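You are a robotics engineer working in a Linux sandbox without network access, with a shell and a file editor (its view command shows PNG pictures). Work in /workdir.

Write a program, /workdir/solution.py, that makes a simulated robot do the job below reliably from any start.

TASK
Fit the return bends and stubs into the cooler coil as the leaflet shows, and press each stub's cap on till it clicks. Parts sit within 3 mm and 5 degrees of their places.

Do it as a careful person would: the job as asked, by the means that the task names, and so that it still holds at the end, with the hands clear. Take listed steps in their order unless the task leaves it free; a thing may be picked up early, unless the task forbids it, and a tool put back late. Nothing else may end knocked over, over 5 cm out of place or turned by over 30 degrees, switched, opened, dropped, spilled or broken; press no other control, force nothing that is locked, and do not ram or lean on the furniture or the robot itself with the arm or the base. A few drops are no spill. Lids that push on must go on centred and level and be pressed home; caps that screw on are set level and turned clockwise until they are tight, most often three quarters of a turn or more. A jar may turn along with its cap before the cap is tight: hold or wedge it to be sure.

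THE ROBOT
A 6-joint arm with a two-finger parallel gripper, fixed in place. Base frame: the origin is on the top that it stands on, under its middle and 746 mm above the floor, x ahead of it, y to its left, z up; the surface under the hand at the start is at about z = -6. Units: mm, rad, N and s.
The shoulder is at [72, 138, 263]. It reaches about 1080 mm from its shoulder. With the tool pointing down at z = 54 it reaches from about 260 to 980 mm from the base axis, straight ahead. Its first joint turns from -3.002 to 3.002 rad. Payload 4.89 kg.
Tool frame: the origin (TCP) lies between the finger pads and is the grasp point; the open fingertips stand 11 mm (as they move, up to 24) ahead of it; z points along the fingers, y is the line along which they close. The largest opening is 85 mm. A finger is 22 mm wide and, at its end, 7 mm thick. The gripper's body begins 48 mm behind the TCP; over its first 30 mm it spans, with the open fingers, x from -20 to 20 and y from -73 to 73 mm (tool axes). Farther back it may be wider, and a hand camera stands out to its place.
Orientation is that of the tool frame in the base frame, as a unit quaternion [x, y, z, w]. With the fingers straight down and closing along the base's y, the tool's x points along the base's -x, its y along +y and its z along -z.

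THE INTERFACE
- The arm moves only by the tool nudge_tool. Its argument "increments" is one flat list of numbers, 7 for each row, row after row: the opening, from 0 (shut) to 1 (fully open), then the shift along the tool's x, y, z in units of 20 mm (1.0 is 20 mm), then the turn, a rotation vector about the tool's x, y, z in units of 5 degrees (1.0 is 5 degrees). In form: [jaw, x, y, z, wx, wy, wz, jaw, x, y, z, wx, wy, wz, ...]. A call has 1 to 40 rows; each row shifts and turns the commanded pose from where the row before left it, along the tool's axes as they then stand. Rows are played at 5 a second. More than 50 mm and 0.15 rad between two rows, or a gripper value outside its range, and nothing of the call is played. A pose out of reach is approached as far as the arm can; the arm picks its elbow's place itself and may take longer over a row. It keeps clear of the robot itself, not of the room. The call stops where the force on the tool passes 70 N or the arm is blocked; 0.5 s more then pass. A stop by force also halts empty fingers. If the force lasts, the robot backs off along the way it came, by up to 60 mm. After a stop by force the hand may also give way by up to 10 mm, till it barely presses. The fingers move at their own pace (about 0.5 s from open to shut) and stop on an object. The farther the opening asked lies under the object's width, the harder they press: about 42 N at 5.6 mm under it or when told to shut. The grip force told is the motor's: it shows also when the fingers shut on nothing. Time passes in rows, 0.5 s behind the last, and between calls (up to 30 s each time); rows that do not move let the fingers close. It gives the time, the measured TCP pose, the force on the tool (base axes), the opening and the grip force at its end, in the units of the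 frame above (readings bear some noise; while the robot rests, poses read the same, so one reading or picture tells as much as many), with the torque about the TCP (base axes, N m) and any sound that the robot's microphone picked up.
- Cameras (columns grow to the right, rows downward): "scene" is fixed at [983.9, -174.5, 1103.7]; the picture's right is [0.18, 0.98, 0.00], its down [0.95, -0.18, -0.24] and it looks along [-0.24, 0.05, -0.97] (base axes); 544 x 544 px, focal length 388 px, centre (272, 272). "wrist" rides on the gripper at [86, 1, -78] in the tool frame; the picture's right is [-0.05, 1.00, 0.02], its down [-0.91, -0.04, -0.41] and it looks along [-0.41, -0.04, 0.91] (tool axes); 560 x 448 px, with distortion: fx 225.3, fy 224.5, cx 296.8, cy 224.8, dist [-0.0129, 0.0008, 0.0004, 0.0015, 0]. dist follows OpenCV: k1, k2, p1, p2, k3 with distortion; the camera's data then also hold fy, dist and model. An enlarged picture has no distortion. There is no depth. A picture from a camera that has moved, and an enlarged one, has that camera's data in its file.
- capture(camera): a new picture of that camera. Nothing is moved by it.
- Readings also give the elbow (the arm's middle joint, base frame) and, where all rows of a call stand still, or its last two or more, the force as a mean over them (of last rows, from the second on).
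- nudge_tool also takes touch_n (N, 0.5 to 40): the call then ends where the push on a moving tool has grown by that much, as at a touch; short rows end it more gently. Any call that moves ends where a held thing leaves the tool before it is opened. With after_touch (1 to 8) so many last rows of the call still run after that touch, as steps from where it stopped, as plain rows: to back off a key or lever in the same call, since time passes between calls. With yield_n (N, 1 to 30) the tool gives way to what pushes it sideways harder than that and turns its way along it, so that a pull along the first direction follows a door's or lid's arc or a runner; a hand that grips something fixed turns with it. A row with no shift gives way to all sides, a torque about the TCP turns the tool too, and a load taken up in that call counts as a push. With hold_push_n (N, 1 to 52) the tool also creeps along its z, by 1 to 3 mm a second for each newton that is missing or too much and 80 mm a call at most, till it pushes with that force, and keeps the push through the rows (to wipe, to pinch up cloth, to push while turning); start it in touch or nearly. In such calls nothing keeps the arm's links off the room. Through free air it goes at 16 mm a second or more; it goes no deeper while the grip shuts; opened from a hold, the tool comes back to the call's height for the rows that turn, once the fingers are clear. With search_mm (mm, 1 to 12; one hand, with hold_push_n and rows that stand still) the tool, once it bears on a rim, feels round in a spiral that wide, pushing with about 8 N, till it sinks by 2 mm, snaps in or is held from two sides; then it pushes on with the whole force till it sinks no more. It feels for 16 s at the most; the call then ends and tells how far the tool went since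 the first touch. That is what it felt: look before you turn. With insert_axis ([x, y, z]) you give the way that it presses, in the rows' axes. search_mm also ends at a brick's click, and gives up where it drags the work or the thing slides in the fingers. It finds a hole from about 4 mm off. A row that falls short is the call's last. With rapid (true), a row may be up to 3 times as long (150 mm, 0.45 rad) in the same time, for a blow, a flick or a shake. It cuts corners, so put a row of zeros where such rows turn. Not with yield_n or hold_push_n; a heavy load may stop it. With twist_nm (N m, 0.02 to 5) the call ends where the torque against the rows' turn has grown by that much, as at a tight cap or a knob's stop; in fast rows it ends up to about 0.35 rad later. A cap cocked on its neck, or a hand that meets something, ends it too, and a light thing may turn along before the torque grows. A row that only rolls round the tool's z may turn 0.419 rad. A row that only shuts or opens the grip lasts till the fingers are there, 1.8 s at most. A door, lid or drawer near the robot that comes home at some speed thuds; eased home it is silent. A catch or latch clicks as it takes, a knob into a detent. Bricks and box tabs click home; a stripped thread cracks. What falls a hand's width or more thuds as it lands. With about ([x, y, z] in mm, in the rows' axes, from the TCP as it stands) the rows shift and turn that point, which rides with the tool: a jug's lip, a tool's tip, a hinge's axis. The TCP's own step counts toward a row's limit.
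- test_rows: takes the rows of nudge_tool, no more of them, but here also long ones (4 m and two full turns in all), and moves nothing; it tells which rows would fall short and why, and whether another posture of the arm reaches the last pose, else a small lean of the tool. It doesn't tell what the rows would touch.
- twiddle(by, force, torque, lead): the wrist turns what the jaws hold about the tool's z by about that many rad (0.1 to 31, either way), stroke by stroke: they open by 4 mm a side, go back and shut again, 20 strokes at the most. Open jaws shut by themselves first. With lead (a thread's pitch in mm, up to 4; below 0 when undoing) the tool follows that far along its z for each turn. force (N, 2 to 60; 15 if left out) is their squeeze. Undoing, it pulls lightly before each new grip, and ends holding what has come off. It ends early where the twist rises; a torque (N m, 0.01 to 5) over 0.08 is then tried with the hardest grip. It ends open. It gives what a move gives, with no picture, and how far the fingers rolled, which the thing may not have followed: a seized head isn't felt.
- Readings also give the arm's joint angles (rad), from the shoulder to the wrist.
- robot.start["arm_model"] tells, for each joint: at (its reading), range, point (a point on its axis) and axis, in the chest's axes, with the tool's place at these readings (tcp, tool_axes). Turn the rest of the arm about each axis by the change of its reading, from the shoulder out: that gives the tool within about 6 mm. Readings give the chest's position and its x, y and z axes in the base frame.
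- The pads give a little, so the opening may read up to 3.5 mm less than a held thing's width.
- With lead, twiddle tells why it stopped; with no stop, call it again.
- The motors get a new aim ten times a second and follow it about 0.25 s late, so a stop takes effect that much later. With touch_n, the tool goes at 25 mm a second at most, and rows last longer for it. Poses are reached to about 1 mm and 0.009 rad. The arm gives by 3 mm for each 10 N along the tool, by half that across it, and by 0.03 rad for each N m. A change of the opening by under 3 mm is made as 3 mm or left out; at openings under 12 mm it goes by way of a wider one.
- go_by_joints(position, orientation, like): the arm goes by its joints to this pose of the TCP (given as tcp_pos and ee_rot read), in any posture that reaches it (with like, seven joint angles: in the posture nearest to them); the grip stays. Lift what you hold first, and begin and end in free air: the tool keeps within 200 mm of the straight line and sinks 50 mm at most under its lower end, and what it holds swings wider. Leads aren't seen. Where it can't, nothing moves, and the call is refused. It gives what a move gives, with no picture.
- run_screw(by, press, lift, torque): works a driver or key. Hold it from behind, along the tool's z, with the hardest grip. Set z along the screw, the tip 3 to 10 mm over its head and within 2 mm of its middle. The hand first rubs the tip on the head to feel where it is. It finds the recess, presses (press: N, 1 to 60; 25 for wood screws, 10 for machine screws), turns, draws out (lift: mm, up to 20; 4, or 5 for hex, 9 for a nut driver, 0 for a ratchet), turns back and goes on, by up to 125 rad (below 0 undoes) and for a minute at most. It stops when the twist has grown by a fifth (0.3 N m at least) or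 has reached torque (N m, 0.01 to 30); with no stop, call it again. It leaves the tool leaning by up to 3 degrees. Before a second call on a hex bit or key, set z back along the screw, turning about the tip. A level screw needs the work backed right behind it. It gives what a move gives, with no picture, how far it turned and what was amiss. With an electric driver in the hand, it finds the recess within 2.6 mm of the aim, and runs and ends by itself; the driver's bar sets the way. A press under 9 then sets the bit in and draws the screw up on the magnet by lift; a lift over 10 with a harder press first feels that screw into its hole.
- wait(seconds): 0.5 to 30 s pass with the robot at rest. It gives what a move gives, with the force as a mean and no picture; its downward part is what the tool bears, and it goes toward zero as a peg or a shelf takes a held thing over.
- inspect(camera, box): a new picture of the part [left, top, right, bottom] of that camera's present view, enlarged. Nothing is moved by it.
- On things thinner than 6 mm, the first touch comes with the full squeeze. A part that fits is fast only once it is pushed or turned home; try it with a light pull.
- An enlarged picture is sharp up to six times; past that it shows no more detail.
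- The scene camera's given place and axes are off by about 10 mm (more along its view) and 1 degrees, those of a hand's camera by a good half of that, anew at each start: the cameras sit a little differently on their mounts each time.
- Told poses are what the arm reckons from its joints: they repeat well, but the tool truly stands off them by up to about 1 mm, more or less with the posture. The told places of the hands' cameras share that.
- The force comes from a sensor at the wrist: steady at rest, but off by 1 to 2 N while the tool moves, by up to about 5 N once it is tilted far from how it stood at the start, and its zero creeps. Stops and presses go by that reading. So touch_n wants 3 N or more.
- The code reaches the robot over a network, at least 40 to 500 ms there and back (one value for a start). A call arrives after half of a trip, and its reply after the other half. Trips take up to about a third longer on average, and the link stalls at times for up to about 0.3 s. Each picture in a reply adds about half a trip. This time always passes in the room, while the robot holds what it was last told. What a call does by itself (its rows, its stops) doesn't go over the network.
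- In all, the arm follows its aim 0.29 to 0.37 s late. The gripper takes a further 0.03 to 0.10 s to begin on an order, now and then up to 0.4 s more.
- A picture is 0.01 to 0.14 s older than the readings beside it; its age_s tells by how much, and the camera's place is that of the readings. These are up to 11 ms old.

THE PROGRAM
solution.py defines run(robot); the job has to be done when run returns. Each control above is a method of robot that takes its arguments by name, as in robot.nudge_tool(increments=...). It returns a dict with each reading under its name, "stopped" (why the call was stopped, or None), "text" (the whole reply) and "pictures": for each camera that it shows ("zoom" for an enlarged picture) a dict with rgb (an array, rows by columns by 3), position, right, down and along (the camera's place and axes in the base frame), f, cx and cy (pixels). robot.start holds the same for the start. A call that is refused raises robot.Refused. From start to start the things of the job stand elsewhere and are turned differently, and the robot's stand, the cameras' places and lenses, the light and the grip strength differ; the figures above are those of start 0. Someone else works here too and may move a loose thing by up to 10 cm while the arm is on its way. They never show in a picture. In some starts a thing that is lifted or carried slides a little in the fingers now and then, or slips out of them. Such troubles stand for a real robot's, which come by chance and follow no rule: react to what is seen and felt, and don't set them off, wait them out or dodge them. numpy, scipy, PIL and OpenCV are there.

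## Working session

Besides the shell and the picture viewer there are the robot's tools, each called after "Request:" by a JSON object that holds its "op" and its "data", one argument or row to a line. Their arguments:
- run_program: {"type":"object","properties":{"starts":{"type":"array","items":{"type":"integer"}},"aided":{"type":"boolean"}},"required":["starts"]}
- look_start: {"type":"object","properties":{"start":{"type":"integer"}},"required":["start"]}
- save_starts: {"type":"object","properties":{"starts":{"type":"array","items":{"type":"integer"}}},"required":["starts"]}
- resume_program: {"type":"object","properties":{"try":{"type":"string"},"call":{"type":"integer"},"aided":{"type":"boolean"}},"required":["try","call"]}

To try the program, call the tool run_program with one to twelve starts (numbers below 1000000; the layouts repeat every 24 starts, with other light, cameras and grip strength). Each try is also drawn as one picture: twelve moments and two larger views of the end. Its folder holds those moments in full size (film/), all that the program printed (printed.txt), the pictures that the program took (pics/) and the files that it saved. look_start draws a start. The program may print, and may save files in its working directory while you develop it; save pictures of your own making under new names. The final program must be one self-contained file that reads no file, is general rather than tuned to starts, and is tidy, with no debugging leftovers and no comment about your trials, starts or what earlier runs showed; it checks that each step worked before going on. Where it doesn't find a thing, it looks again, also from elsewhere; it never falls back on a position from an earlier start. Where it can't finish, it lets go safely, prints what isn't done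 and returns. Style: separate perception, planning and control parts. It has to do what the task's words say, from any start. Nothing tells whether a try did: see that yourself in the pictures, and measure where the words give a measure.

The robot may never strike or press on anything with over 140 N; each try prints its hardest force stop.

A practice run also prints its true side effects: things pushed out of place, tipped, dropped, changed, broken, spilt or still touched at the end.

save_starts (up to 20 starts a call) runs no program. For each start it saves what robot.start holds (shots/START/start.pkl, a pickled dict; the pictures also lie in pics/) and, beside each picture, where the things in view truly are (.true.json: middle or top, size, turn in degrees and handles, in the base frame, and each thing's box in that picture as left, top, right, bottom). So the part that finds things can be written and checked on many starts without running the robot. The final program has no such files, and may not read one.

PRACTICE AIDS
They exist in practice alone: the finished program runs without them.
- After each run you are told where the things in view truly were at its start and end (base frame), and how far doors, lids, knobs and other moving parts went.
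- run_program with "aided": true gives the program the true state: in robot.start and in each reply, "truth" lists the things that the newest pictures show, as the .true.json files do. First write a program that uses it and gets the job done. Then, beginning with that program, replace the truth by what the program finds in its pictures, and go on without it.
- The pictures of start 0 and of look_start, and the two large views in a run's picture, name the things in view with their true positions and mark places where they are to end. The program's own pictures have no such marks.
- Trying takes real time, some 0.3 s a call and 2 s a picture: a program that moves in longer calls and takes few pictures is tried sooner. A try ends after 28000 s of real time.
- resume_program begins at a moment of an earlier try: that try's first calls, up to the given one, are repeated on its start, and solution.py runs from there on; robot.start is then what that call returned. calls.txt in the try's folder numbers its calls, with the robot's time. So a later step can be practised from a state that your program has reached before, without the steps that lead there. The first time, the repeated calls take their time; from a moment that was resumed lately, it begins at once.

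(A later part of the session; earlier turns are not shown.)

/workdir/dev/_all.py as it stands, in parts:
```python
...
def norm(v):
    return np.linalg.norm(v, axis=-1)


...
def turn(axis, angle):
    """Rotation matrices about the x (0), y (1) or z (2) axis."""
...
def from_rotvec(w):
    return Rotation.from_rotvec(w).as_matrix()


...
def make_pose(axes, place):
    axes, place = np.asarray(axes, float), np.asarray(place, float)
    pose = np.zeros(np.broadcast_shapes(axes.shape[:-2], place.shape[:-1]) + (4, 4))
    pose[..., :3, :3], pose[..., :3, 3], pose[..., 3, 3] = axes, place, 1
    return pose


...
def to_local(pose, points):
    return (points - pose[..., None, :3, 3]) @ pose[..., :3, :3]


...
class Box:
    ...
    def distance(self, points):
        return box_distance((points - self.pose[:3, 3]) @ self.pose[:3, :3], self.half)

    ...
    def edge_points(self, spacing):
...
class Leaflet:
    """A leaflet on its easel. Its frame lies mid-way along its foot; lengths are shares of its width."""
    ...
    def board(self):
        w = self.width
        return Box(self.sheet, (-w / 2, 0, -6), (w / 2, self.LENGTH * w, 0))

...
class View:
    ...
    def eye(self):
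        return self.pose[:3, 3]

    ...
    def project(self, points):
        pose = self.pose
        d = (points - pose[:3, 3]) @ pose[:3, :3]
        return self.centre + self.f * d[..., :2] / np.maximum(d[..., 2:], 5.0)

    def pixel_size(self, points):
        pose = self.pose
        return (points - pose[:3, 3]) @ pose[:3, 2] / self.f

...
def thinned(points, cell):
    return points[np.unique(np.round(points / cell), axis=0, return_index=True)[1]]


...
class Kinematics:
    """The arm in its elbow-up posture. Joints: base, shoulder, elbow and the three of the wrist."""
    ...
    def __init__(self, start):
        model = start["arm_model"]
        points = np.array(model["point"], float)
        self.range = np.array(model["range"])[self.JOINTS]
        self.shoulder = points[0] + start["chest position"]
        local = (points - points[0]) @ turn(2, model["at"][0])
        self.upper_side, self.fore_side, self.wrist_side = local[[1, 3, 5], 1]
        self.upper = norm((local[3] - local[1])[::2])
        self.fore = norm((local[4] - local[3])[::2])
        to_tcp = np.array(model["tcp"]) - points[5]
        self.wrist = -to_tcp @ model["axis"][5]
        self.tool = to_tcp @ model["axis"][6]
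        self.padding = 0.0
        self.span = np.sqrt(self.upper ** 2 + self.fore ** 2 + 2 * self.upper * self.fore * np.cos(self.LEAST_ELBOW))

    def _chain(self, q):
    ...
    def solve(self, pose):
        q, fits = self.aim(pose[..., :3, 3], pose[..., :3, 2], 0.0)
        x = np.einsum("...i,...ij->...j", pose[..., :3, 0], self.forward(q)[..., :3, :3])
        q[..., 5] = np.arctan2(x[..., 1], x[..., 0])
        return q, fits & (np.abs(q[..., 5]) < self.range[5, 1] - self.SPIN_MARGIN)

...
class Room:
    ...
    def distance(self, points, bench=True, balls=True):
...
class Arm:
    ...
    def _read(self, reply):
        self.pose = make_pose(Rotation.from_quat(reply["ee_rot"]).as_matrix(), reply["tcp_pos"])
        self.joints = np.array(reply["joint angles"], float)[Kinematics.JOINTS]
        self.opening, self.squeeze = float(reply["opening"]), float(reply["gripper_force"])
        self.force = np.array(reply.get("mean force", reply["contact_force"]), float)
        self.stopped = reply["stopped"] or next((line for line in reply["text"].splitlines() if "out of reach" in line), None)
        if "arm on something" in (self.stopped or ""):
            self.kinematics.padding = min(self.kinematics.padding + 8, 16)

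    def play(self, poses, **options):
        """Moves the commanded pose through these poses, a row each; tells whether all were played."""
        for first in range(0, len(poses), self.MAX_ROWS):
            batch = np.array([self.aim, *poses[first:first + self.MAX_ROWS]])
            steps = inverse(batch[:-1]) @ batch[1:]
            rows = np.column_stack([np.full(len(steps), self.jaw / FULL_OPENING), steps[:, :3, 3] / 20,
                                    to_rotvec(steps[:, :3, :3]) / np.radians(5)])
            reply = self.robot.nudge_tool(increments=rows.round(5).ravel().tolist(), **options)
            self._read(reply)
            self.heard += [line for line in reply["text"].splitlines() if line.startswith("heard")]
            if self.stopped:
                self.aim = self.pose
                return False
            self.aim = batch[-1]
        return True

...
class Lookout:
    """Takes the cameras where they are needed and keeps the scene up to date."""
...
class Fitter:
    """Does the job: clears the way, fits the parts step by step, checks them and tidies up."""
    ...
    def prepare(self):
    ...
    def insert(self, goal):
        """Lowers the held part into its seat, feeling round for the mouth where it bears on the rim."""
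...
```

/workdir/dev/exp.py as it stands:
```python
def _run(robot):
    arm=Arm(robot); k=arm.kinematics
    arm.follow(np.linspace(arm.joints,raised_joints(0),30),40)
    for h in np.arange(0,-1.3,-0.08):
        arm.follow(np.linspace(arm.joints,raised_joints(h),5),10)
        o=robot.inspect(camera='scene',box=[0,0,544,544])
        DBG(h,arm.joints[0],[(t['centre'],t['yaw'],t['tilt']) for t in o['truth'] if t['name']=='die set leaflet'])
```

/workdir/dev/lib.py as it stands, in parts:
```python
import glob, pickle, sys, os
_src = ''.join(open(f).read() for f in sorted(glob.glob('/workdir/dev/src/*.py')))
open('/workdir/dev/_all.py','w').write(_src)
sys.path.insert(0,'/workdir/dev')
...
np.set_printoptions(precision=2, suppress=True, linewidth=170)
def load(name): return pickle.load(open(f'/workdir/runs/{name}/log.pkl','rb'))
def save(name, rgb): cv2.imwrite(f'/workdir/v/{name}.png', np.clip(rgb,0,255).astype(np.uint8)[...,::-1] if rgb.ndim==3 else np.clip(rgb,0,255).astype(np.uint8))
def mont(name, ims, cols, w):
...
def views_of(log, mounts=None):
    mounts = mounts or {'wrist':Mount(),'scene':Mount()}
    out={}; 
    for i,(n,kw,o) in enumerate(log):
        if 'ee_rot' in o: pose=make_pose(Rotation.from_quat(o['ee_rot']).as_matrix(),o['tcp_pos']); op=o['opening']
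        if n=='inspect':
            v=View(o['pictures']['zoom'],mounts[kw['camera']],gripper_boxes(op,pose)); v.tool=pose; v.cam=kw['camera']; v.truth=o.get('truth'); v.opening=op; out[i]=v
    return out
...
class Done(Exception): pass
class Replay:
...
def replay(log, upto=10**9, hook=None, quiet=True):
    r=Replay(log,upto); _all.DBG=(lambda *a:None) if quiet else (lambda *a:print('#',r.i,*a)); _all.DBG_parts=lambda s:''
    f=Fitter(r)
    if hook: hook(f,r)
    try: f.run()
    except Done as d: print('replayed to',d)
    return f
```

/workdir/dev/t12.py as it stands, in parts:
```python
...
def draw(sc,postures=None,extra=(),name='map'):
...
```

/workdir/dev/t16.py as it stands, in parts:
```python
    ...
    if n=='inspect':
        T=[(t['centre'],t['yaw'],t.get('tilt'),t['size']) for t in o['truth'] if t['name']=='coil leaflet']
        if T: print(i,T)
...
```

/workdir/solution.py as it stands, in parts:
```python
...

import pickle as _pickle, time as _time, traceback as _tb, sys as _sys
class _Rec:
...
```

View /workdir/v/seq.png

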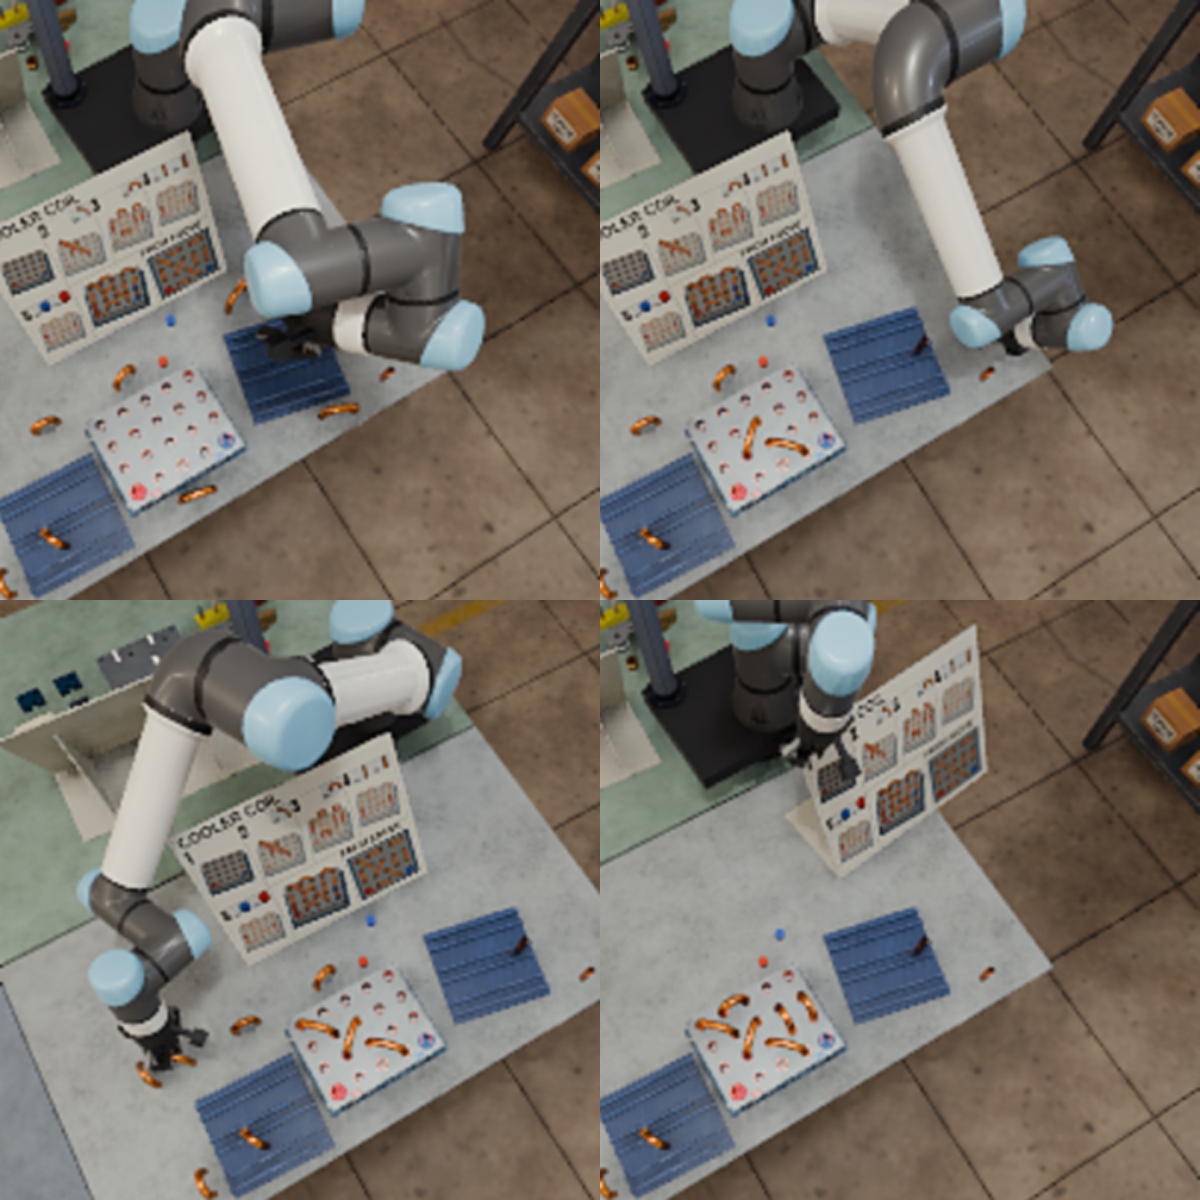

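```bash
cd /workdir && du -sh runs; df -h . | tail -1; cat > dev/t17.py <<'E'
import sys; sys.path.insert(0,'/workdir/dev')
from lib import *
def path_of(log,i):
    k=i-1
    while 'ee_rot' not in log[k][2]: k-=1
    o=log[k][2]; P=make_pose(Rotation.from_quat(o['ee_rot']).as_matrix(),o['tcp_pos']); out=[P]
    for r in np.reshape(log[i][1]['increments'],(-1,7)):
        for s in (1/3,2/3): out.append(P@make_pose(from_rotvec(s*r[4:]*np.radians(5)),s*r[1:4]*20))
        P=P@make_pose(from_rotvec(r[4:]*np.radians(5)),r[1:4]*20); out.append(P)
    return np.array(out)
def frames(K,q):
    side,elbow,wrist,ahead,knuckle,axes=K._chain(q); base=turn(2,q[:,0])
    return [make_pose(base@turn(1,q[:,1]),K.shoulder),make_pose(base@turn(1,q[:,1]+q[:,2]),elbow),make_pose(base@turn(1,q[:,1]+q[:,2]-q[:,3]),wrist),
            make_pose(np.stack([ahead,np.cross(axes[...,2],ahead),axes[...,2]],-1),knuckle)]
BOX=[((-60,65,-60),(60,210,485)),((-60,-60,-60),(60,72,434)),((-62,65,-42),(58,176,42)),((-45,-42,-62),(42,42,100))]
pts=[[] for _ in BOX]
for d in sorted(glob.glob('/workdir/runs/0[12]*')):
    if not os.path.exists(d+'/log.pkl'): continue
    log=load(os.path.basename(d))
    if 'truth' not in log[0][2] or 'arm_model' not in log[0][2]: continue
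    K=Kinematics(log[0][2])
    for name in ('coil leaflet','die set leaflet'):
        seen=[(i,t) for i,(n,kw,o) in enumerate(log) for t in (o.get('truth') or []) if t['name']==name and (n!='nudge_tool')]
        for (i,a),(j,b) in zip(seen,seen[1:]):
            moved=norm(np.subtract(a['centre'],b['centre']))+abs(a['yaw']-b['yaw'])
            w=a['size'][0]; y=np.radians(a['yaw']); c=np.array(a['centre'])-[0,0,a['size'][2]/2]
            E=Leaflet(*(c-turn(2,y)@[0,0.23*w,0]),y,w).board().edge_points(8.); E=E[E[:,2]>120]
            P=[path_of(log,k) for k in range(i+1,j) if log[k][0]=='nudge_tool' and not log[k][2]['stopped'] and 'out of reach' not in log[k][2]['text']]
            if not P: continue
            q=K.solve(np.vstack(P))[0]; q=q[np.isfinite(q).all(1)]; out=[]
            for L,F in enumerate(frames(K,q)):
                X=to_local(F,E).reshape(-1,3); D=Box(np.eye(4),*BOX[L]).distance(X); out.append((int(D.min()),X[D.argmin()].astype(int).tolist()))
                if moved<0.5: pts[L].append(thinned(X[D<15],4) if (D<15).any() else X[:0])
            if moved>=0.5: print(os.path.basename(d),name[:4],i,j,int(moved),[(L,*o) for L,o in enumerate(out) if o[0]<12])
pickle.dump([np.vstack(p) for p in pts],open('/workdir/dev/free.pkl','wb'))
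E
cd dev; time python t17.py 2>&1 | tail -40
```

```text
9.8G	runs
/dev/vda        252G   12G   70G  15% /
real	1m54.862s
user	0m28.876s
sys	0m30.587s
```

```bash
cd /workdir/dev && ls -la free.pkl; ls -la ../runs/021_start3/log.pkl; python - <<'E'
s=open('t17.py').read()
s=s.replace("    log=load(os.path.basename(d))\n","    log=None; log=load(os.path.basename(d))\n    for c in log: c[2].pop('pictures',None)\n")
s=s.replace("X=to_local(F,E).reshape(-1,3);","X=to_local(F,E).reshape(-1,3).astype(np.float32); X=X[np.append((np.abs(X[:-1,0])<100)&(np.abs(X[:-1,1]-60)<190),True)];")
open('t17.py','w').write(s)
E
python -u t17.py 2>&1 | tail -40; ls -la free.pkl
```

```text
-rw-r--r-- 1 agent agent 445101435 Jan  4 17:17 ../runs/021_start3/log.pkl
018_start12 coil 1215 1237 77 []
018_start14 die  59 246 134 [(0, -59, [0, 125, 15])]
018_start8 die  32 47 13 [(0, -19, [40, 182, 41])]
018_start9 coil 521 543 45 []
020_start13 coil 915 924 6 [(0, -5, [54, 70, 318])]
020_start13 coil 924 930 1 [(0, -3, [56, 69, 310])]
020_start13 coil 944 951 9 [(0, -6, [53, 71, 311])]
020_start13 coil 951 957 1 [(0, -6, [53, 75, 309])]
020_start13 coil 975 978 1 [(0, -6, [52, 71, 305])]
020_start13 coil 978 987 1 [(0, -7, [52, 76, 311])]
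020_start13 coil 1002 1007 1 [(0, -8, [51, 73, 305])]
020_start13 coil 1007 1016 1 [(0, -8, [51, 73, 305])]
020_start13 coil 1034 1043 2 [(0, -5, [54, 74, 304])]
020_start13 coil 1058 1062 1 [(0, -7, [52, 77, 303])]
020_start13 coil 1062 1071 1 [(0, -8, [51, 77, 304])]
020_start13 coil 1119 1134 6 [(0, -5, [54, 74, 332])]
020_start13 coil 1135 1146 4 [(0, -1, [58, 71, 318])]
020_start13 coil 1146 1155 4 [(0, -6, [53, 72, 320])]
020_start13 coil 1197 1203 1 [(0, -6, [53, 74, 312])]
020_start13 coil 1203 1215 2 [(0, -8, [51, 75, 318])]
020_start15 coil 230 611 6 [(0, -5, [53, 70, 333])]
020_start17 coil 766 788 76 []
020_start8 coil 476 603 1 [(0, 3, [63, 67, 332]), (2, 8, [-66, 183, -42])]
020_start8 die  32 47 13 [(0, -19, [40, 182, 41])]
020_start8 die  56 616 164 [(0, -16, [-41, 193, -43])]
021_start13 coil 142 180 139 [(0, -52, [7, 123, 273])]
021_start13 die  0 130 13 [(0, -13, [45, 196, 52])]
021_start15 coil 159 246 229 [(0, -37, [22, 102, 353]), (1, -59, [0, 3, 346]), (2, -34, [-26, 99, -6]), (3, 1, [-45, -42, -55])]
021_start18 coil 239 252 70 [(0, 5, [61, 59, 223]), (1, -7, [51, -52, 421])]
021_start18 coil 273 293 53 [(0, -1, [58, 134, 184]), (1, -5, [54, -52, 425])]
021_start18 coil 479 500 13 [(1, -11, [48, -48, 422]), (2, 9, [-66, 60, -49])]
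021_start20 coil 357 379 171 []
021_start21 coil 142 184 217 [(0, -38, [21, 103, 347])]
021_start22 die  53 56 4 [(0, -4, [55, 163, -52])]
021_start3 coil 443 452 1 [(0, -10, [49, 198, 58])]
021_start3 coil 584 596 420 [(0, 9, [69, 168, 121]), (1, -5, [54, 20, 424])]
021_start3 coil 596 601 33 [(1, -12, [47, -2, 421]), (2, 9, [-61, 68, -51])]
021_start3 coil 601 611 7 [(1, -5, [54, -47, 425])]
021_start3 coil 712 745 3 [(0, -1, [57, 208, 67]), (1, -6, [53, 0, 423]), (2, 6, [-67, 64, -44])]
021_start8 die  32 47 10 [(0, -12, [47, 182, 33])]
-rw-r--r-- 1 agent agent 559864 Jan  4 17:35 free.pklls: cannot access 'free.pkl': No such file or directory
```

```bash
cd /workdir/dev && cat > t18.py <<'E'
from lib import *
BOX=[((-60,65,-60),(60,210,485)),((-60,-60,-60),(60,72,434)),((-62,65,-42),(58,176,42)),((-45,-42,-62),(42,42,100))]
for b,X in zip(BOX,pickle.load(open('free.pkl','rb'))):
    D=Box(np.eye(4),*b).distance(X); print(b,len(X))
    for _ in range(12):
        if not len(X) or D.min()>50: break
        k=D.argmin(); print('   ',round(float(D[k]),1),X[k].round()); D[norm(X-X[k])<45]=99
E
python t18.py; python - <<'E'
import pickle
s=pickle.load(open('/workdir/shots/0/start.pkl','rb')); print(s.keys()); print(s['arm_model'])
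E
```

```text
((-60, 65, -60), (60, 210, 485)) 39371
    -16.5 [ 42. 193. 143.]
    -10.8 [49. 79. 97.]
    -10.6 [49. 76. 46.]
    -10.4 [ 50. 199.  70.]
    -8.8 [ 50.  74. 299.]
    -8.0 [ 52. 201. -39.]
    -6.8 [ 53.  89. -53.]
    -4.5 [-54. 206. -50.]
    -4.5 [ 54. 206.  15.]
    -3.0 [ 57. 110. 329.]
    -1.1 [-58. 209.  21.]
    -0.8 [ 59. 186. 219.]
((-60, -60, -60), (60, 72, 434)) 5413
    -16.4 [ 44. -41. 412.]
    -10.5 [ 50. -49.  29.]
    -9.9 [-50. -27. 423.]
    -4.7 [ 55. -36. 312.]
    -0.1 [ 60.  57. 414.]
    1.6 [ 62.  23. 352.]
    3.1 [ 63. -61. 363.]
    3.8 [-64. -52. 380.]
    7.7 [ 14. -60. 442.]
    8.2 [ 62.   9. 442.]
    9.7 [ 62. -70.  67.]
    10.9 [ 67. -67. -64.]
((-62, 65, -42), (58, 176, 42)) 1848
    -2.9 [-55. 173.  39.]
    -0.0 [-61. 176. -36.]
    1.8 [-62. 109. -44.]
    4.5 [-59.  64. -46.]
((-45, -42, -62), (42, 42, 100)) 0
dict_keys(['stopped', 'text', 'time', 'tcp_pos', 'ee_rot', 'contact_force', 'wrist_torque', 'opening', 'gripper_force', 'joint angles', 'elbow', 'chest position', 'chest axes', 'pictures', 'arm_model'])
{'at': [-0.0843, -0.09163, 0.0, 1.87815, 1.786, 1.5708, -0.0836], 'range': [[-2.96706, 2.96706], [-1.65806, 1.95477], [0.0, 0.0], [0.03491, 2.86234], [-1.15192, 4.76475], [-2.96706, 2.96706], [-3.05433, 3.05433]], 'point': [[60.0, 0.0, 0.0], [71.6, 137.5, 0.0], [71.6, 137.5, 0.0], [21.8, 10.2, 423.3], [403.4, -22.0, 339.3], [414.1, 104.5, 339.3], [513.7, 96.1, 239.3]], 'axis': [[0.0, 0.0, 1.0], [0.0842, 0.9964, 0.0], [0.0, 0.0, 0.0], [0.0842, 0.9964, 0.0], [-0.0842, -0.9964, 0.0], [-0.9964, 0.0842, 0.0005], [-0.0005, 0.0, -1.0]], 'slides': [False, False, False, False, False, False, False], 'tcp': [513.6, 96.1, 97.2], 'tool_axes': [[-1.0, 0.0007, 0.0005], [0.0007, 1.0, 0.0], [-0.0005, 0.0, -1.0]]}
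```

```bash
cd /workdir && rm -rf runs/00* runs/01[0-7]* runs/*/pics; grep -v -e " way " -e rescan runs/021_start3/dbg.txt | tail -42 | cut -c1-130; echo; grep -A7 '^#780' runs/021_start20/dbg.txt | cut -c1-130; sed -n '/#780/,/#845/p' runs/021_start20/dbg.txt| cut -c1-130; cat dev/t8.py
```

```text
#1271 drag [-18.36, -88.11, -0.0] [-0.04, 0.99, 4.23] [-0.3, 0.28, -0.71]
#1294 examined short stub [643.19, -763.4, 4.4] 0.92 tilt 81.96 moved 0.62
#1294 plan short stub [643, -763, 4] 3.0/38 1.8/30
#1308 set down [453.32, -488.01, 22.75]
#1318 plan short stub [454, -487, 21] 0.1/0 None
#1331 confirm 0.66 26 [-0.02, 0.21, -0.01]
#1353 plan red cap [527, -310, 0] 0.2/1 None
#1391 pressed [0.59, -0.8, -0.55] [-6.4, 8.0, 50.9] []
#1409 pressed [1.09, -1.0, -0.55] [-7.8, 8.8, 54.5] []
Looking again: the red cap did not click.
#1433 examined red cap [739.87, -492.3, 127.01] 0.78 tilt 74.41 moved 10.29
#1433 plan red cap [739, -492, 127] 0.8/38 None
#1436 confirm 0.44 34 [-0.41, -0.34, -0.1]
#1443 confirm 0.47 44 [-0.26, 0.23, -0.44]
#1446 confirm 0.51 23 [-0.01, 1.11, -0.01]
#1449 confirm 0.54 29 [-0.0, -0.86, 0.0]
#1456 feel 14.4
#1458  felt [5.26, -2.96, 13.6]
#1460 confirm 0.48 22 [-0.02, 0.42, -0.01]
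#1467 feel 14.31
#1469  felt [5.8, -0.05, 14.11]
#1471 confirm 0.43 23 [-0.01, 0.44, -0.01]
#1475 feel 14.32
#1477  felt [4.56, -3.73, 13.92]
#1479 confirm 0.49 29 [0.0, 0.08, 0.0]
Looking again: the red cap does not go in.
#1480 set down [743.53, -496.54, 140.04]
#1499 plan blue cap [494, -248, 1] 0.1/2 None
   #1537 ['heard: snap']  [748.8, -301.3, 186.6]
#1537 pressed [1.47, -0.42, -1.51] [-2.0, 1.5, 28.0] ['heard: snap']
#1586 survey [3, 6, 1, 1, 0, 2]blue cap[ 804 -560    1] m0.56 t89
#1634 survey [3, 6, 1, 1, 0, 2]blue cap[ 804 -560    1] m0.56 t89
#1682 survey [3, 6, 1, 1, 0, 2]blue cap[ 804 -560    1] m0.56 t89
#1730 survey [3, 6, 1, 1, 0, 2]blue cap[ 804 -560    1] m0.56 t89
#1759 easel 0.07 [398.5, -222.19, 1.53]
#1762 easel 0.07 [440.03, -349.12, 1.52]
#1765 easel 0.06 [440.18, -350.72, 1.53]
#1774 easel 0.1 [566.89, -99.09, 1.26]
#1777 easel 0.12 [564.65, -483.47, 1.55]
#1780 easel 0.14 [615.96, -87.02, 1.34]
Not fitted: red cap
cpu 393 calls 1782

   #780 [] stopped in row 13: the held thing left the tool [752.5, 34.3, 43.3]
Looking again: the arm stopped on its way (stopped in row 13: the held thing left the tool; the commanded pose is now the measured
#791 rescan [752, 34, 43] [3, 6, 1, 1, 1, 1]
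#799 plan blue cap [822, 33, 4] 0.1/2 None
#807 confirm 0.41 23 [-0.01, 0.07, -0.0]
Looking again: the blue cap can't be pressed.
#833 rescan [822, 33, 3] [3, 6, 1, 1, 1, 1]
#845 examined red cap [739.14, 49.42, 4.81] 0.95 tilt 179.09 moved 3.73
import sys; sys.path.insert(0,'/workdir/dev')
from lib import *
log=load(sys.argv[1]); a,b=int(sys.argv[2]),int(sys.argv[3])
V=views_of(log)
ks=[k for k in V if a<=k<=b]
for i in range(a,b+1):
    n,kw,o=log[i]
    if n=='inspect': print(i,'tcp',V[i].tool[:3,3],'z',V[i].tool[:3,2],'op',V[i].opening,truth_near(o,V[i].tool[:3,3],60))
mont('seq',[V[k].rgb for k in ks],len(ks) if len(ks)<7 else (len(ks)+1)//2,260)
```

```bash
cd /workdir && python dev/t9.py 021_start3 1354 1372; python dev/t8.py 021_start3 1353 1433 | cut -c1-260 | sed 's/(.short return bend[^)]*)//g; s/(.long return bend[^)]*)//g'
```

```text
1354 7 {} [528.0, -311.1, 62.8] [ 0.25  0.97 -0.01] F [0.7, 0.1, 2.1] T [-0.03, 0.14, 0.01] 32.8 
1355 1 {} [528.5, -310.3, 63.6] [ 0.26  0.97 -0.01] F [1.3, -0.7, 1.7] T [0.07, 0.21, 0.02] 32.8 
1357 9 {'touch_n': 6} [527.6, -310.8, 18.5] [ 0.26  0.97 -0.01] F [0.7, 0.0, 2.3] T [-0.01, 0.13, 0.03] 32.8 
1359 2 {} [527.5, -310.9, 18.8] [ 0.26  0.97 -0.01] F [0.5, -0.2, 2.0] T [0.03, 0.11, 0.02] 20.5 
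1360 6 {} [527.3, -310.3, 42.3] [ 0.26  0.97 -0.01] F [1.5, -0.3, 1.1] T [0.01, 0.23, 0.01] 20.5 
1362 28 {} [739.4, -492.6, 175.3] [ 0.71  0.7  -0.  ] F [0.0, -0.2, 2.0] T [-0.01, 0.04, 0.02] 20.5 
1363 1 {} [739.2, -492.9, 175.0] [ 0.71  0.7  -0.  ] F [0.2, -0.2, 1.7] T [-0.02, 0.06, 0.02] 20.5 
1365 2 {} [739.2, -492.7, 163.1] [ 0.71  0.7  -0.  ] F [0.6, 0.2, 1.7] T [-0.04, 0.13, 0.03] 20.5 
1366 17 {'touch_n': 4} [739.6, -492.8, 143.7] [ 0.71  0.7  -0.  ] F [0.6, -0.1, 2.1] T [0.01, 0.13, 0.03] 20.5 stopped in row 17: the force on the tool changed by as much 
1367 2 {} [739.6, -492.8, 143.7] [ 0.71  0.7  -0.  ] F [0.8, -0.1, 1.4] T [-0.01, 0.14, 0.02] 32.3 
1368 5 {} [739.0, -492.4, 188.3] [ 0.71  0.7  -0.  ] F [0.0, 0.3, 1.3] T [-0.07, 0.05, 0.02] 32.3 
1369 3 {} [800.9, -419.3, 233.6] [ 0.7   0.72 -0.07] F [1.4, 0.2, 0.8] T [-0.01, 0.23, -0.01] 32.3 
1370 1 {} [800.9, -419.4, 233.7] [ 0.7   0.72 -0.06] F [1.1, -0.3, 0.8] T [0.05, 0.18, 0.0] 32.3 
1353 tcp [ 610.7 -188.   103.2] z [ 0.08 -0.24 -0.97] op 26.8 []
1356 tcp [ 528.5 -310.3   63.6] z [-0.02 -0.   -1.  ] op 32.8 []
1358 tcp [ 527.6 -310.8   18.5] z [-0.02 -0.   -1.  ] op 32.8 [('red stub cap', [527, -311, 1], -7.0, 0)]
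1361 tcp [ 527.3 -310.3   42.3] z [-0.02 -0.   -1.  ] op 20.5 [('red stub cap', [527, -310, 25], -7.0, 0)]
1364 tcp [ 739.2 -492.9  175. ] z [ 0. -0. -1.] op 20.5 [('red stub cap', [739, -493, 157], -37.0, 1)]
1371 tcp [ 800.9 -419.4  233.7] z [ 0.05 -0.14 -0.99] op 32.3 []
1372 tcp [ 800.9 -419.4  233.7] z [ 0.05 -0.14 -0.99] op 32.3 []
1375 tcp [ 670.7 -549.9  234.1] z [ 0.14 -0.05 -0.99] op 32.3 []
1376 tcp [ 670.7 -549.9  234.1] z [ 0.14 -0.05 -0.99] op 32.3 []
1415 tcp [ 625.8 -281.4  312.6] z [-0.06  0.02 -1.  ] op 12.1 []
1418 tcp [ 351.6 -378.4  264.4] z [ 0.42  0.05 -0.91] op 12.1 []
1421 tcp [ 584.4 -527.7  232.3] z [-0.19  0.5  -0.85] op 12.1 []
1424 tcp [ 800.3 -496.4  249.6] z [ 0.17  0.07 -0.98] op 12.1 []
1425 tcp [ 800.3 -496.4  249.6] z [ 0.17  0.07 -0.98] op 12.1 []
1428 tcp [ 804.3 -390.6  193.3] z [-0.22 -0.36 -0.91] op 12.1 []
1429 tcp [ 804.3 -390.6  193.3] z [-0.22 -0.36 -0.91] op 12.1 []
1432 tcp [ 683.4 -368.8  245.2] z [ 0.06  0.01 -1.  ] op 12.1 []
1433 tcp [ 683.4 -368.8  245.2] z [ 0.06  0.01 -1.  ] op 12.1 []
```

View /workdir/v/seq.png

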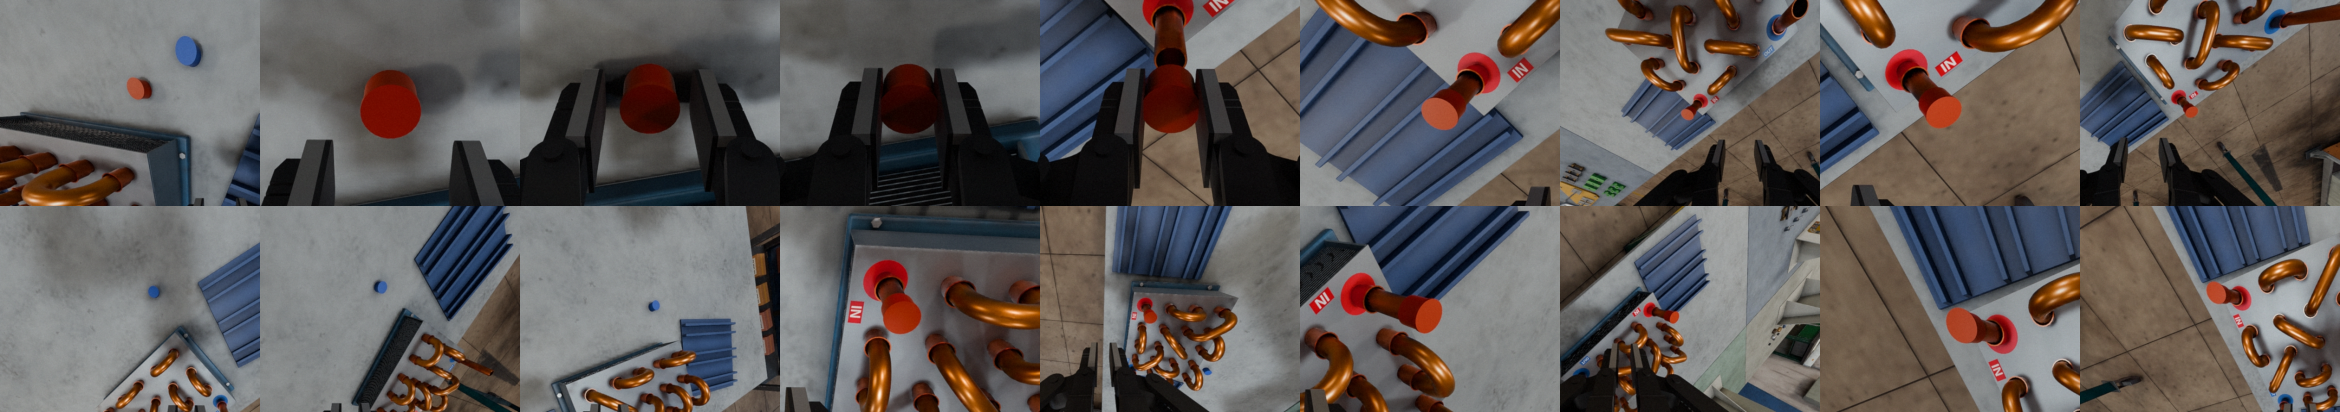

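```bash
cd /workdir && cat > dev/t19.py <<'E'
import sys; sys.path.insert(0,'/workdir/dev')
from lib import *
log=load(sys.argv[1])
for a,b in zip(sys.argv[2::2],sys.argv[3::2]):
  for i in range(int(a),int(b)+1):
    n,kw,o=log[i]
    if n!='inspect':
        R=Rotation.from_quat(o['ee_rot']).as_matrix()
        print(i,o['tcp_pos'],R[:,2],'F',o['contact_force'],o['opening'],[l for l in o['text'].splitlines() if 'heard' in l])
    else:
        T=[(t['name'][:5],t['centre'],t.get('tilt')) for t in o['truth'] if 'stub' in t['name']]
        if T: print(i,T)
E
python dev/t19.py 021_start3 1371 1392 1415 1425 1526 1538
```

```text
1371 [('short', [739.0, -492.0, 102.0], 180), ('long ', [747.0, -301.0, 116.0], 0), ('red s', [739.0, -493.0, 126.0], 0), ('blue ', [495.0, -248.0, 1.0], 0)]
1372 [('short', [739.0, -492.0, 102.0], 180), ('long ', [747.0, -301.0, 116.0], 0), ('red s', [739.0, -493.0, 126.0], 0), ('blue ', [495.0, -248.0, 1.0], 0)]
1373 [671.8, -549.8, 233.7] [ 0.14 -0.05 -0.99] F [1.0, 0.6, 1.9] 32.3 []
1374 [670.7, -549.9, 234.1] [ 0.14 -0.05 -0.99] F [0.9, 0.2, 2.0] 32.3 []
1375 [('short', [739.0, -492.0, 102.0], 180), ('long ', [747.0, -301.0, 116.0], 0), ('red s', [739.0, -493.0, 126.0], 0), ('blue ', [495.0, -248.0, 1.0], 0)]
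1376 [('short', [739.0, -492.0, 102.0], 180), ('long ', [747.0, -301.0, 116.0], 0), ('red s', [739.0, -493.0, 126.0], 0), ('blue ', [495.0, -248.0, 1.0], 0)]
1377 [738.6, -492.3, 177.9] [-0. -0. -1.] F [0.9, 0.1, 1.5] 0.0 []
1378 [738.5, -492.3, 157.8] [-0. -0. -1.] F [1.3, 0.0, 2.9] 0.0 []
1379 [738.6, -492.4, 157.8] [-0. -0. -1.] F [0.8, 0.7, 5.7] 0.0 []
1380 [738.8, -492.5, 157.7] [-0. -0. -1.] F [0.1, 0.9, 9.4] 0.0 []
1381 [739.2, -492.4, 157.5] [-0. -0. -1.] F [-0.3, 1.5, 13.4] 0.0 []
1382 [739.2, -492.4, 157.5] [ 0. -0. -1.] F [-0.9, 2.3, 16.7] 0.0 []
1383 [739.0, -492.1, 157.4] [ 0.   -0.01 -1.  ] F [-0.6, 2.6, 19.2] 0.0 []
1384 [739.0, -492.2, 157.3] [ 0.   -0.01 -1.  ] F [-1.1, 2.6, 23.2] 0.0 []
1385 [739.2, -492.5, 157.3] [ 0.   -0.01 -1.  ] F [-2.2, 3.3, 27.4] 0.0 []
1386 [739.0, -492.5, 157.3] [ 0.   -0.01 -1.  ] F [-2.3, 4.1, 30.6] 0.0 []
1387 [739.1, -492.6, 157.2] [ 0.   -0.01 -1.  ] F [-3.0, 5.0, 34.0] 0.0 []
1388 [739.2, -492.7, 157.2] [ 0.   -0.01 -1.  ] F [-4.4, 5.4, 39.3] 0.0 []
1389 [739.3, -492.8, 157.2] [ 0.   -0.01 -1.  ] F [-4.8, 6.3, 43.1] 0.0 []
1390 [739.5, -492.9, 157.2] [ 0.   -0.01 -1.  ] F [-5.6, 6.8, 47.1] 0.0 []
1391 [739.6, -493.3, 157.2] [ 0.   -0.01 -1.  ] F [-6.4, 8.0, 50.9] 0.0 []
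1392 [739.0, -492.7, 186.1] [-0. -0. -1.] F [1.0, 0.6, 1.3] 0.0 []
1416 [351.6, -378.3, 264.2] [ 0.42  0.05 -0.91] F [0.3, 0.5, 1.0] 12.1 []
1417 [351.6, -378.4, 264.4] [ 0.42  0.05 -0.91] F [0.4, 0.1, 1.1] 12.1 []
1419 [585.1, -527.0, 231.8] [-0.19  0.5  -0.85] F [-0.5, -0.4, 3.1] 12.1 []
1420 [584.4, -527.7, 232.3] [-0.19  0.5  -0.85] F [0.2, -0.3, 3.2] 12.1 []
1422 [800.4, -496.1, 249.4] [ 0.16  0.07 -0.98] F [0.7, 0.8, 1.7] 12.1 []
1423 [800.3, -496.4, 249.6] [ 0.17  0.07 -0.98] F [0.6, 0.8, 1.9] 12.1 []
1526 [804.7, -367.9, 262.9] [ 0.04  0.14 -0.99] F [0.6, -0.2, 1.5] 33.2 []
1527 [('short', [739.0, -492.0, 102.0], 180), ('long ', [747.0, -301.0, 116.0], 0), ('red s', [741.0, -496.0, 141.0], 90), ('blue ', [747.0, -301.0, 157.0], 0)]
1528 [('short', [739.0, -492.0, 102.0], 180), ('long ', [747.0, -301.0, 116.0], 0), ('red s', [741.0, -496.0, 141.0], 90), ('blue ', [747.0, -301.0, 157.0], 0)]
1529 [747.3, -300.6, 207.8] [-0.01 -0.   -1.  ] F [0.8, 0.5, 1.9] 0.0 []
1530 [747.6, -300.7, 188.2] [-0.01 -0.   -1.  ] F [1.2, 0.2, 3.3] 0.0 []
1531 [747.8, -300.7, 188.1] [-0. -0. -1.] F [0.8, 0.4, 6.5] 0.0 []
1532 [747.8, -300.8, 188.0] [-0. -0. -1.] F [0.4, 0.1, 10.0] 0.0 []
1533 [747.9, -300.9, 187.8] [-0. -0. -1.] F [0.5, 0.1, 14.7] 0.0 []
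1534 [748.0, -301.0, 187.7] [-0. -0. -1.] F [-0.6, 0.6, 18.2] 0.0 []
1535 [748.2, -301.0, 187.5] [-0. -0. -1.] F [-1.0, 0.6, 21.7] 0.0 []
1536 [748.7, -301.2, 187.5] [ 0. -0. -1.] F [-1.1, 0.7, 25.7] 0.0 []
1537 [748.8, -301.3, 186.6] [-0. -0. -1.] F [-2.0, 1.5, 28.0] 0.0 ['heard: snap']
1538 [746.4, -300.9, 216.8] [ 0.   -0.01 -1.  ] F [0.2, -0.6, 2.2] 0.0 []
```

```bash
cd /workdir && cat > dev/t20.py <<'E'
import sys; sys.path.insert(0,'/workdir/dev')
from lib import *
ims=[]
for run,calls,name in (('021_start3',(1285,1289,1293,1317),'short copper stub'),('021_start20',(694,698,702,728),'long copper stub')):
    log=None; log=load(run); V=views_of(log)
    for c in calls:
        k=min((k for k in V if k>=c-1),key=lambda k:k); v=V[k]; t=[t for t in v.truth if t['name']==name][0]; P=np.array(t['centre']); print(k,t['centre'],t['yaw'],t['tilt'],v.pixel_size(P))
        cc=v.project(P); h=(42 if 'short' in name else 52)/v.pixel_size(P); s=400/(2*h)
        ims.append(cv2.warpAffine(np.clip(v.rgb*1.3,0,255).astype(np.uint8),np.array([[s,0,200-s*cc[0]],[0,s,200-s*cc[1]]]),(400,400),flags=cv2.INTER_CUBIC))
    print([(i,l) for i,(n,kw,o) in enumerate(log) for l in o['text'].splitlines() if 'heard' in l]); V=None
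mont('seq',ims,4,400)
E
python dev/t20.py
```

```text
1285 [643.0, -763.0, 4.0] 143.0 98 0.27682543347778166
1289 [643.0, -763.0, 4.0] 143.0 98 0.332183349612399
1293 [643.0, -763.0, 4.0] 143.0 98 0.32673097484472097
1317 [455.0, -487.0, 22.0] 128.0 180 0.283139683024101
[(806, 'heard: thud'), (807, 'heard: thud'), (1537, 'heard: snap')]
694 [905.0, -151.0, 21.0] 31.0 90 0.30204851365619984
698 [905.0, -151.0, 21.0] 31.0 90 0.269631024162071
702 [905.0, -151.0, 21.0] 31.0 90 0.2701778974822493
728 [555.0, -69.0, 40.0] 90.0 180 0.30068142570304845
[(934, 'heard: snap')]
```

View /workdir/v/seq.png

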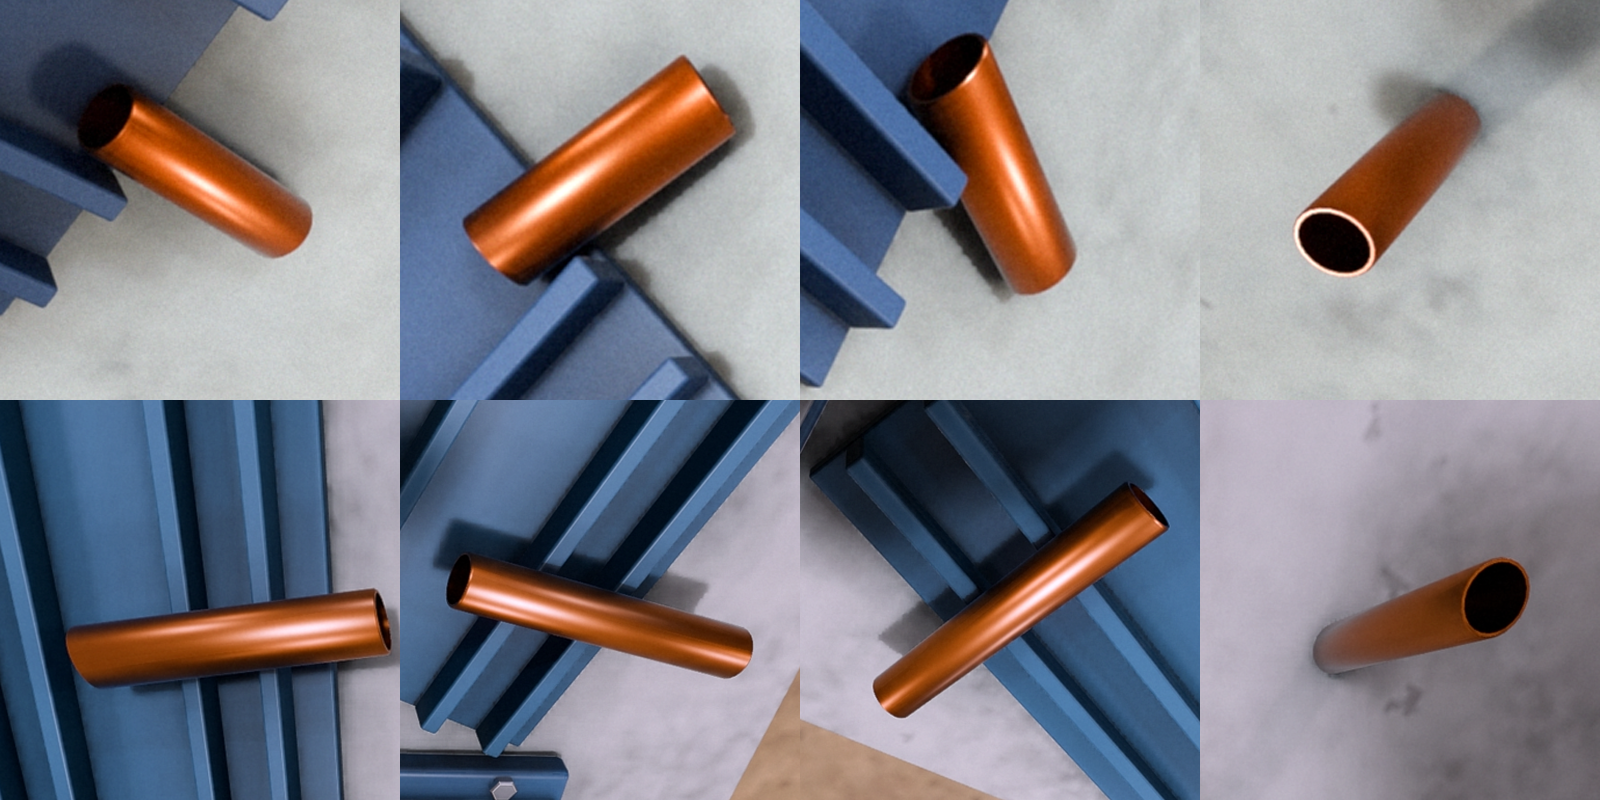

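```bash
cd /workdir && ls runs | tr '\n' ' '; mkdir -p dev/bak021 dev/scenes && cp dev/src/*.py dev/bak021/; cat dev/t12.py; cat > dev/dump.py <<'E'
import sys,pickle,types,numpy as np,os
sys.path.insert(0,'/workdir/dev')
from lib import Replay,Done,load
run=sys.argv[1]; src=open(f'/workdir/runs/{run}/solution.py').read(); src=src[:src.index('import pickle as _pickle')]
M=types.ModuleType('m'); exec(src,M.__dict__); M.DBG=lambda *a:None; M.DBG_parts=lambda s:''
log=load(run); r=Replay(log); f=M.Fitter(r); got={}
rl=M.Lookout.read_leaflet
def h(s): got['leaf']=rl(s); return got['leaf']
M.Lookout.read_leaflet=h
f.prepare(); sc=f.scene; E=[e.values for e in sc.easels]
for i,e in f.homes[::-1]: E[i]=e.values
pickle.dump(dict(start=log[0][2],coil=sc.coil.values,easels=E,parts=[(p.shape.name,p.pose,p.match) for p in sc.parts],cells=sc.ground.cells,bare=sc.ground.bare,rack=sc.ground.rack,leaf=got['leaf']),open(f'/workdir/dev/scenes/{run.split("start")[1]}.pkl','wb'))
print(run,len(sc.parts),len(E),end='; ')
E
ls runs | sort -r | awk -F_ '!s[$2]++' | xargs -P2 -n1 python dev/dump.py 2>&1 | tail -20
cat > dev/t21.py <<'E'
import sys; sys.path.insert(0,'/workdir/dev')
from lib import *
import _all
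_all.print=lambda *a:None
def hook(f,r):
    def p(scene,easel,post):
        pickle.dump((scene,easel,post),open('dev/shift3.pkl','wb')); raise Done(r.i)
    _all.plan_easel_shift=p
replay(load('021_start3'),hook=hook)
E
python dev/t21.py
```

```text
018_start10 018_start11 018_start12 018_start14 018_start8 018_start9 019_start8 020_start12 020_start13 020_start15 020_start16 020_start17 020_start8 021_start13 021_start15 021_start18 021_start19 021_start20 021_start21 021_start22 021_start23 021_start3 021_start8 import sys,time; sys.path.insert(0,'/workdir/dev')
from lib import *
def draw(sc,postures=None,extra=(),name='map'):
    im=np.full((800,900,3),255,np.uint8); k=0.55
    px=lambda p:(int(450-k*p[1]),int(600-k*p[0]))
    for c,b,r in zip(sc.ground.cells,sc.ground.bare,sc.ground.rack): cv2.circle(im,px(c),2,(200,255,200) if b else (150,150,255) if r else (200,200,200),-1)
    def box(b,col):
        cv2.polylines(im,[cv2.convexHull(np.array([px(c) for c in b.corners()]))],True,col,1)
    for b in ROBOT_STAND+sc.coil.boxes(): box(b,(0,0,0))
    for e in sc.easels:
        for b in e.boxes()[:2]: box(b,(255,0,0))
    for e in extra:
        for b in e.boxes()[:2]: box(b,(255,0,255))
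    for p in sc.parts:
        for b in p.balls(): cv2.circle(im,px(b),4,(200,100,0),-1)
    if postures is not None:
        a,b,r=sc.kinematics.links(postures)[0]
        for e in b: cv2.circle(im,px(e),int(r*k),(0,0,255),1)
    save(name,im)
if __name__=='__main__':
    sc,i,post=pickle.load(open('dev/scene8.pkl','rb')); print(post[[0,-1]],[e.values for e in sc.easels])
    draw(sc,post)
Traceback (most recent call last):
  File "/workdir/dev/dump.py", line 3, in <module>
    from lib import Replay,Done,load
  File "/workdir/dev/lib.py", line 6, in <module>
    np.set_printoptions(precision=2, suppress=True, linewidth=170)
    ^^
NameError: name 'np' is not defined
021_start23 13 1; 021_start3 13 2; 021_start21 13 2; 021_start20 13 2; 021_start19 12 2; 021_start22 12 2; 021_start18 13 2; 021_start15 13 2; 021_start13 13 2; 020_start17 12 2; 020_start16 13 2; 018_start9 13 2; 020_start12 13 2; 018_start14 13 2; 018_start11 13 2; 018_start10 13 1; replayed to 440
```

```bash
cd /workdir && python dev/dump.py 021_start8; sed -i "s|^open('/workdir/dev/_all.py','w').write(_src)|if open('/workdir/dev/_all.py').read()!=_src: open('/workdir/dev/_all.py','w').write(_src)|" dev/lib.py; cd dev; python - <<'E'
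from t12 import *
sc,e,post=pickle.load(open('shift3.pkl','rb')); draw(sc,post)
E
```

```text
021_start8 13 2; 
```

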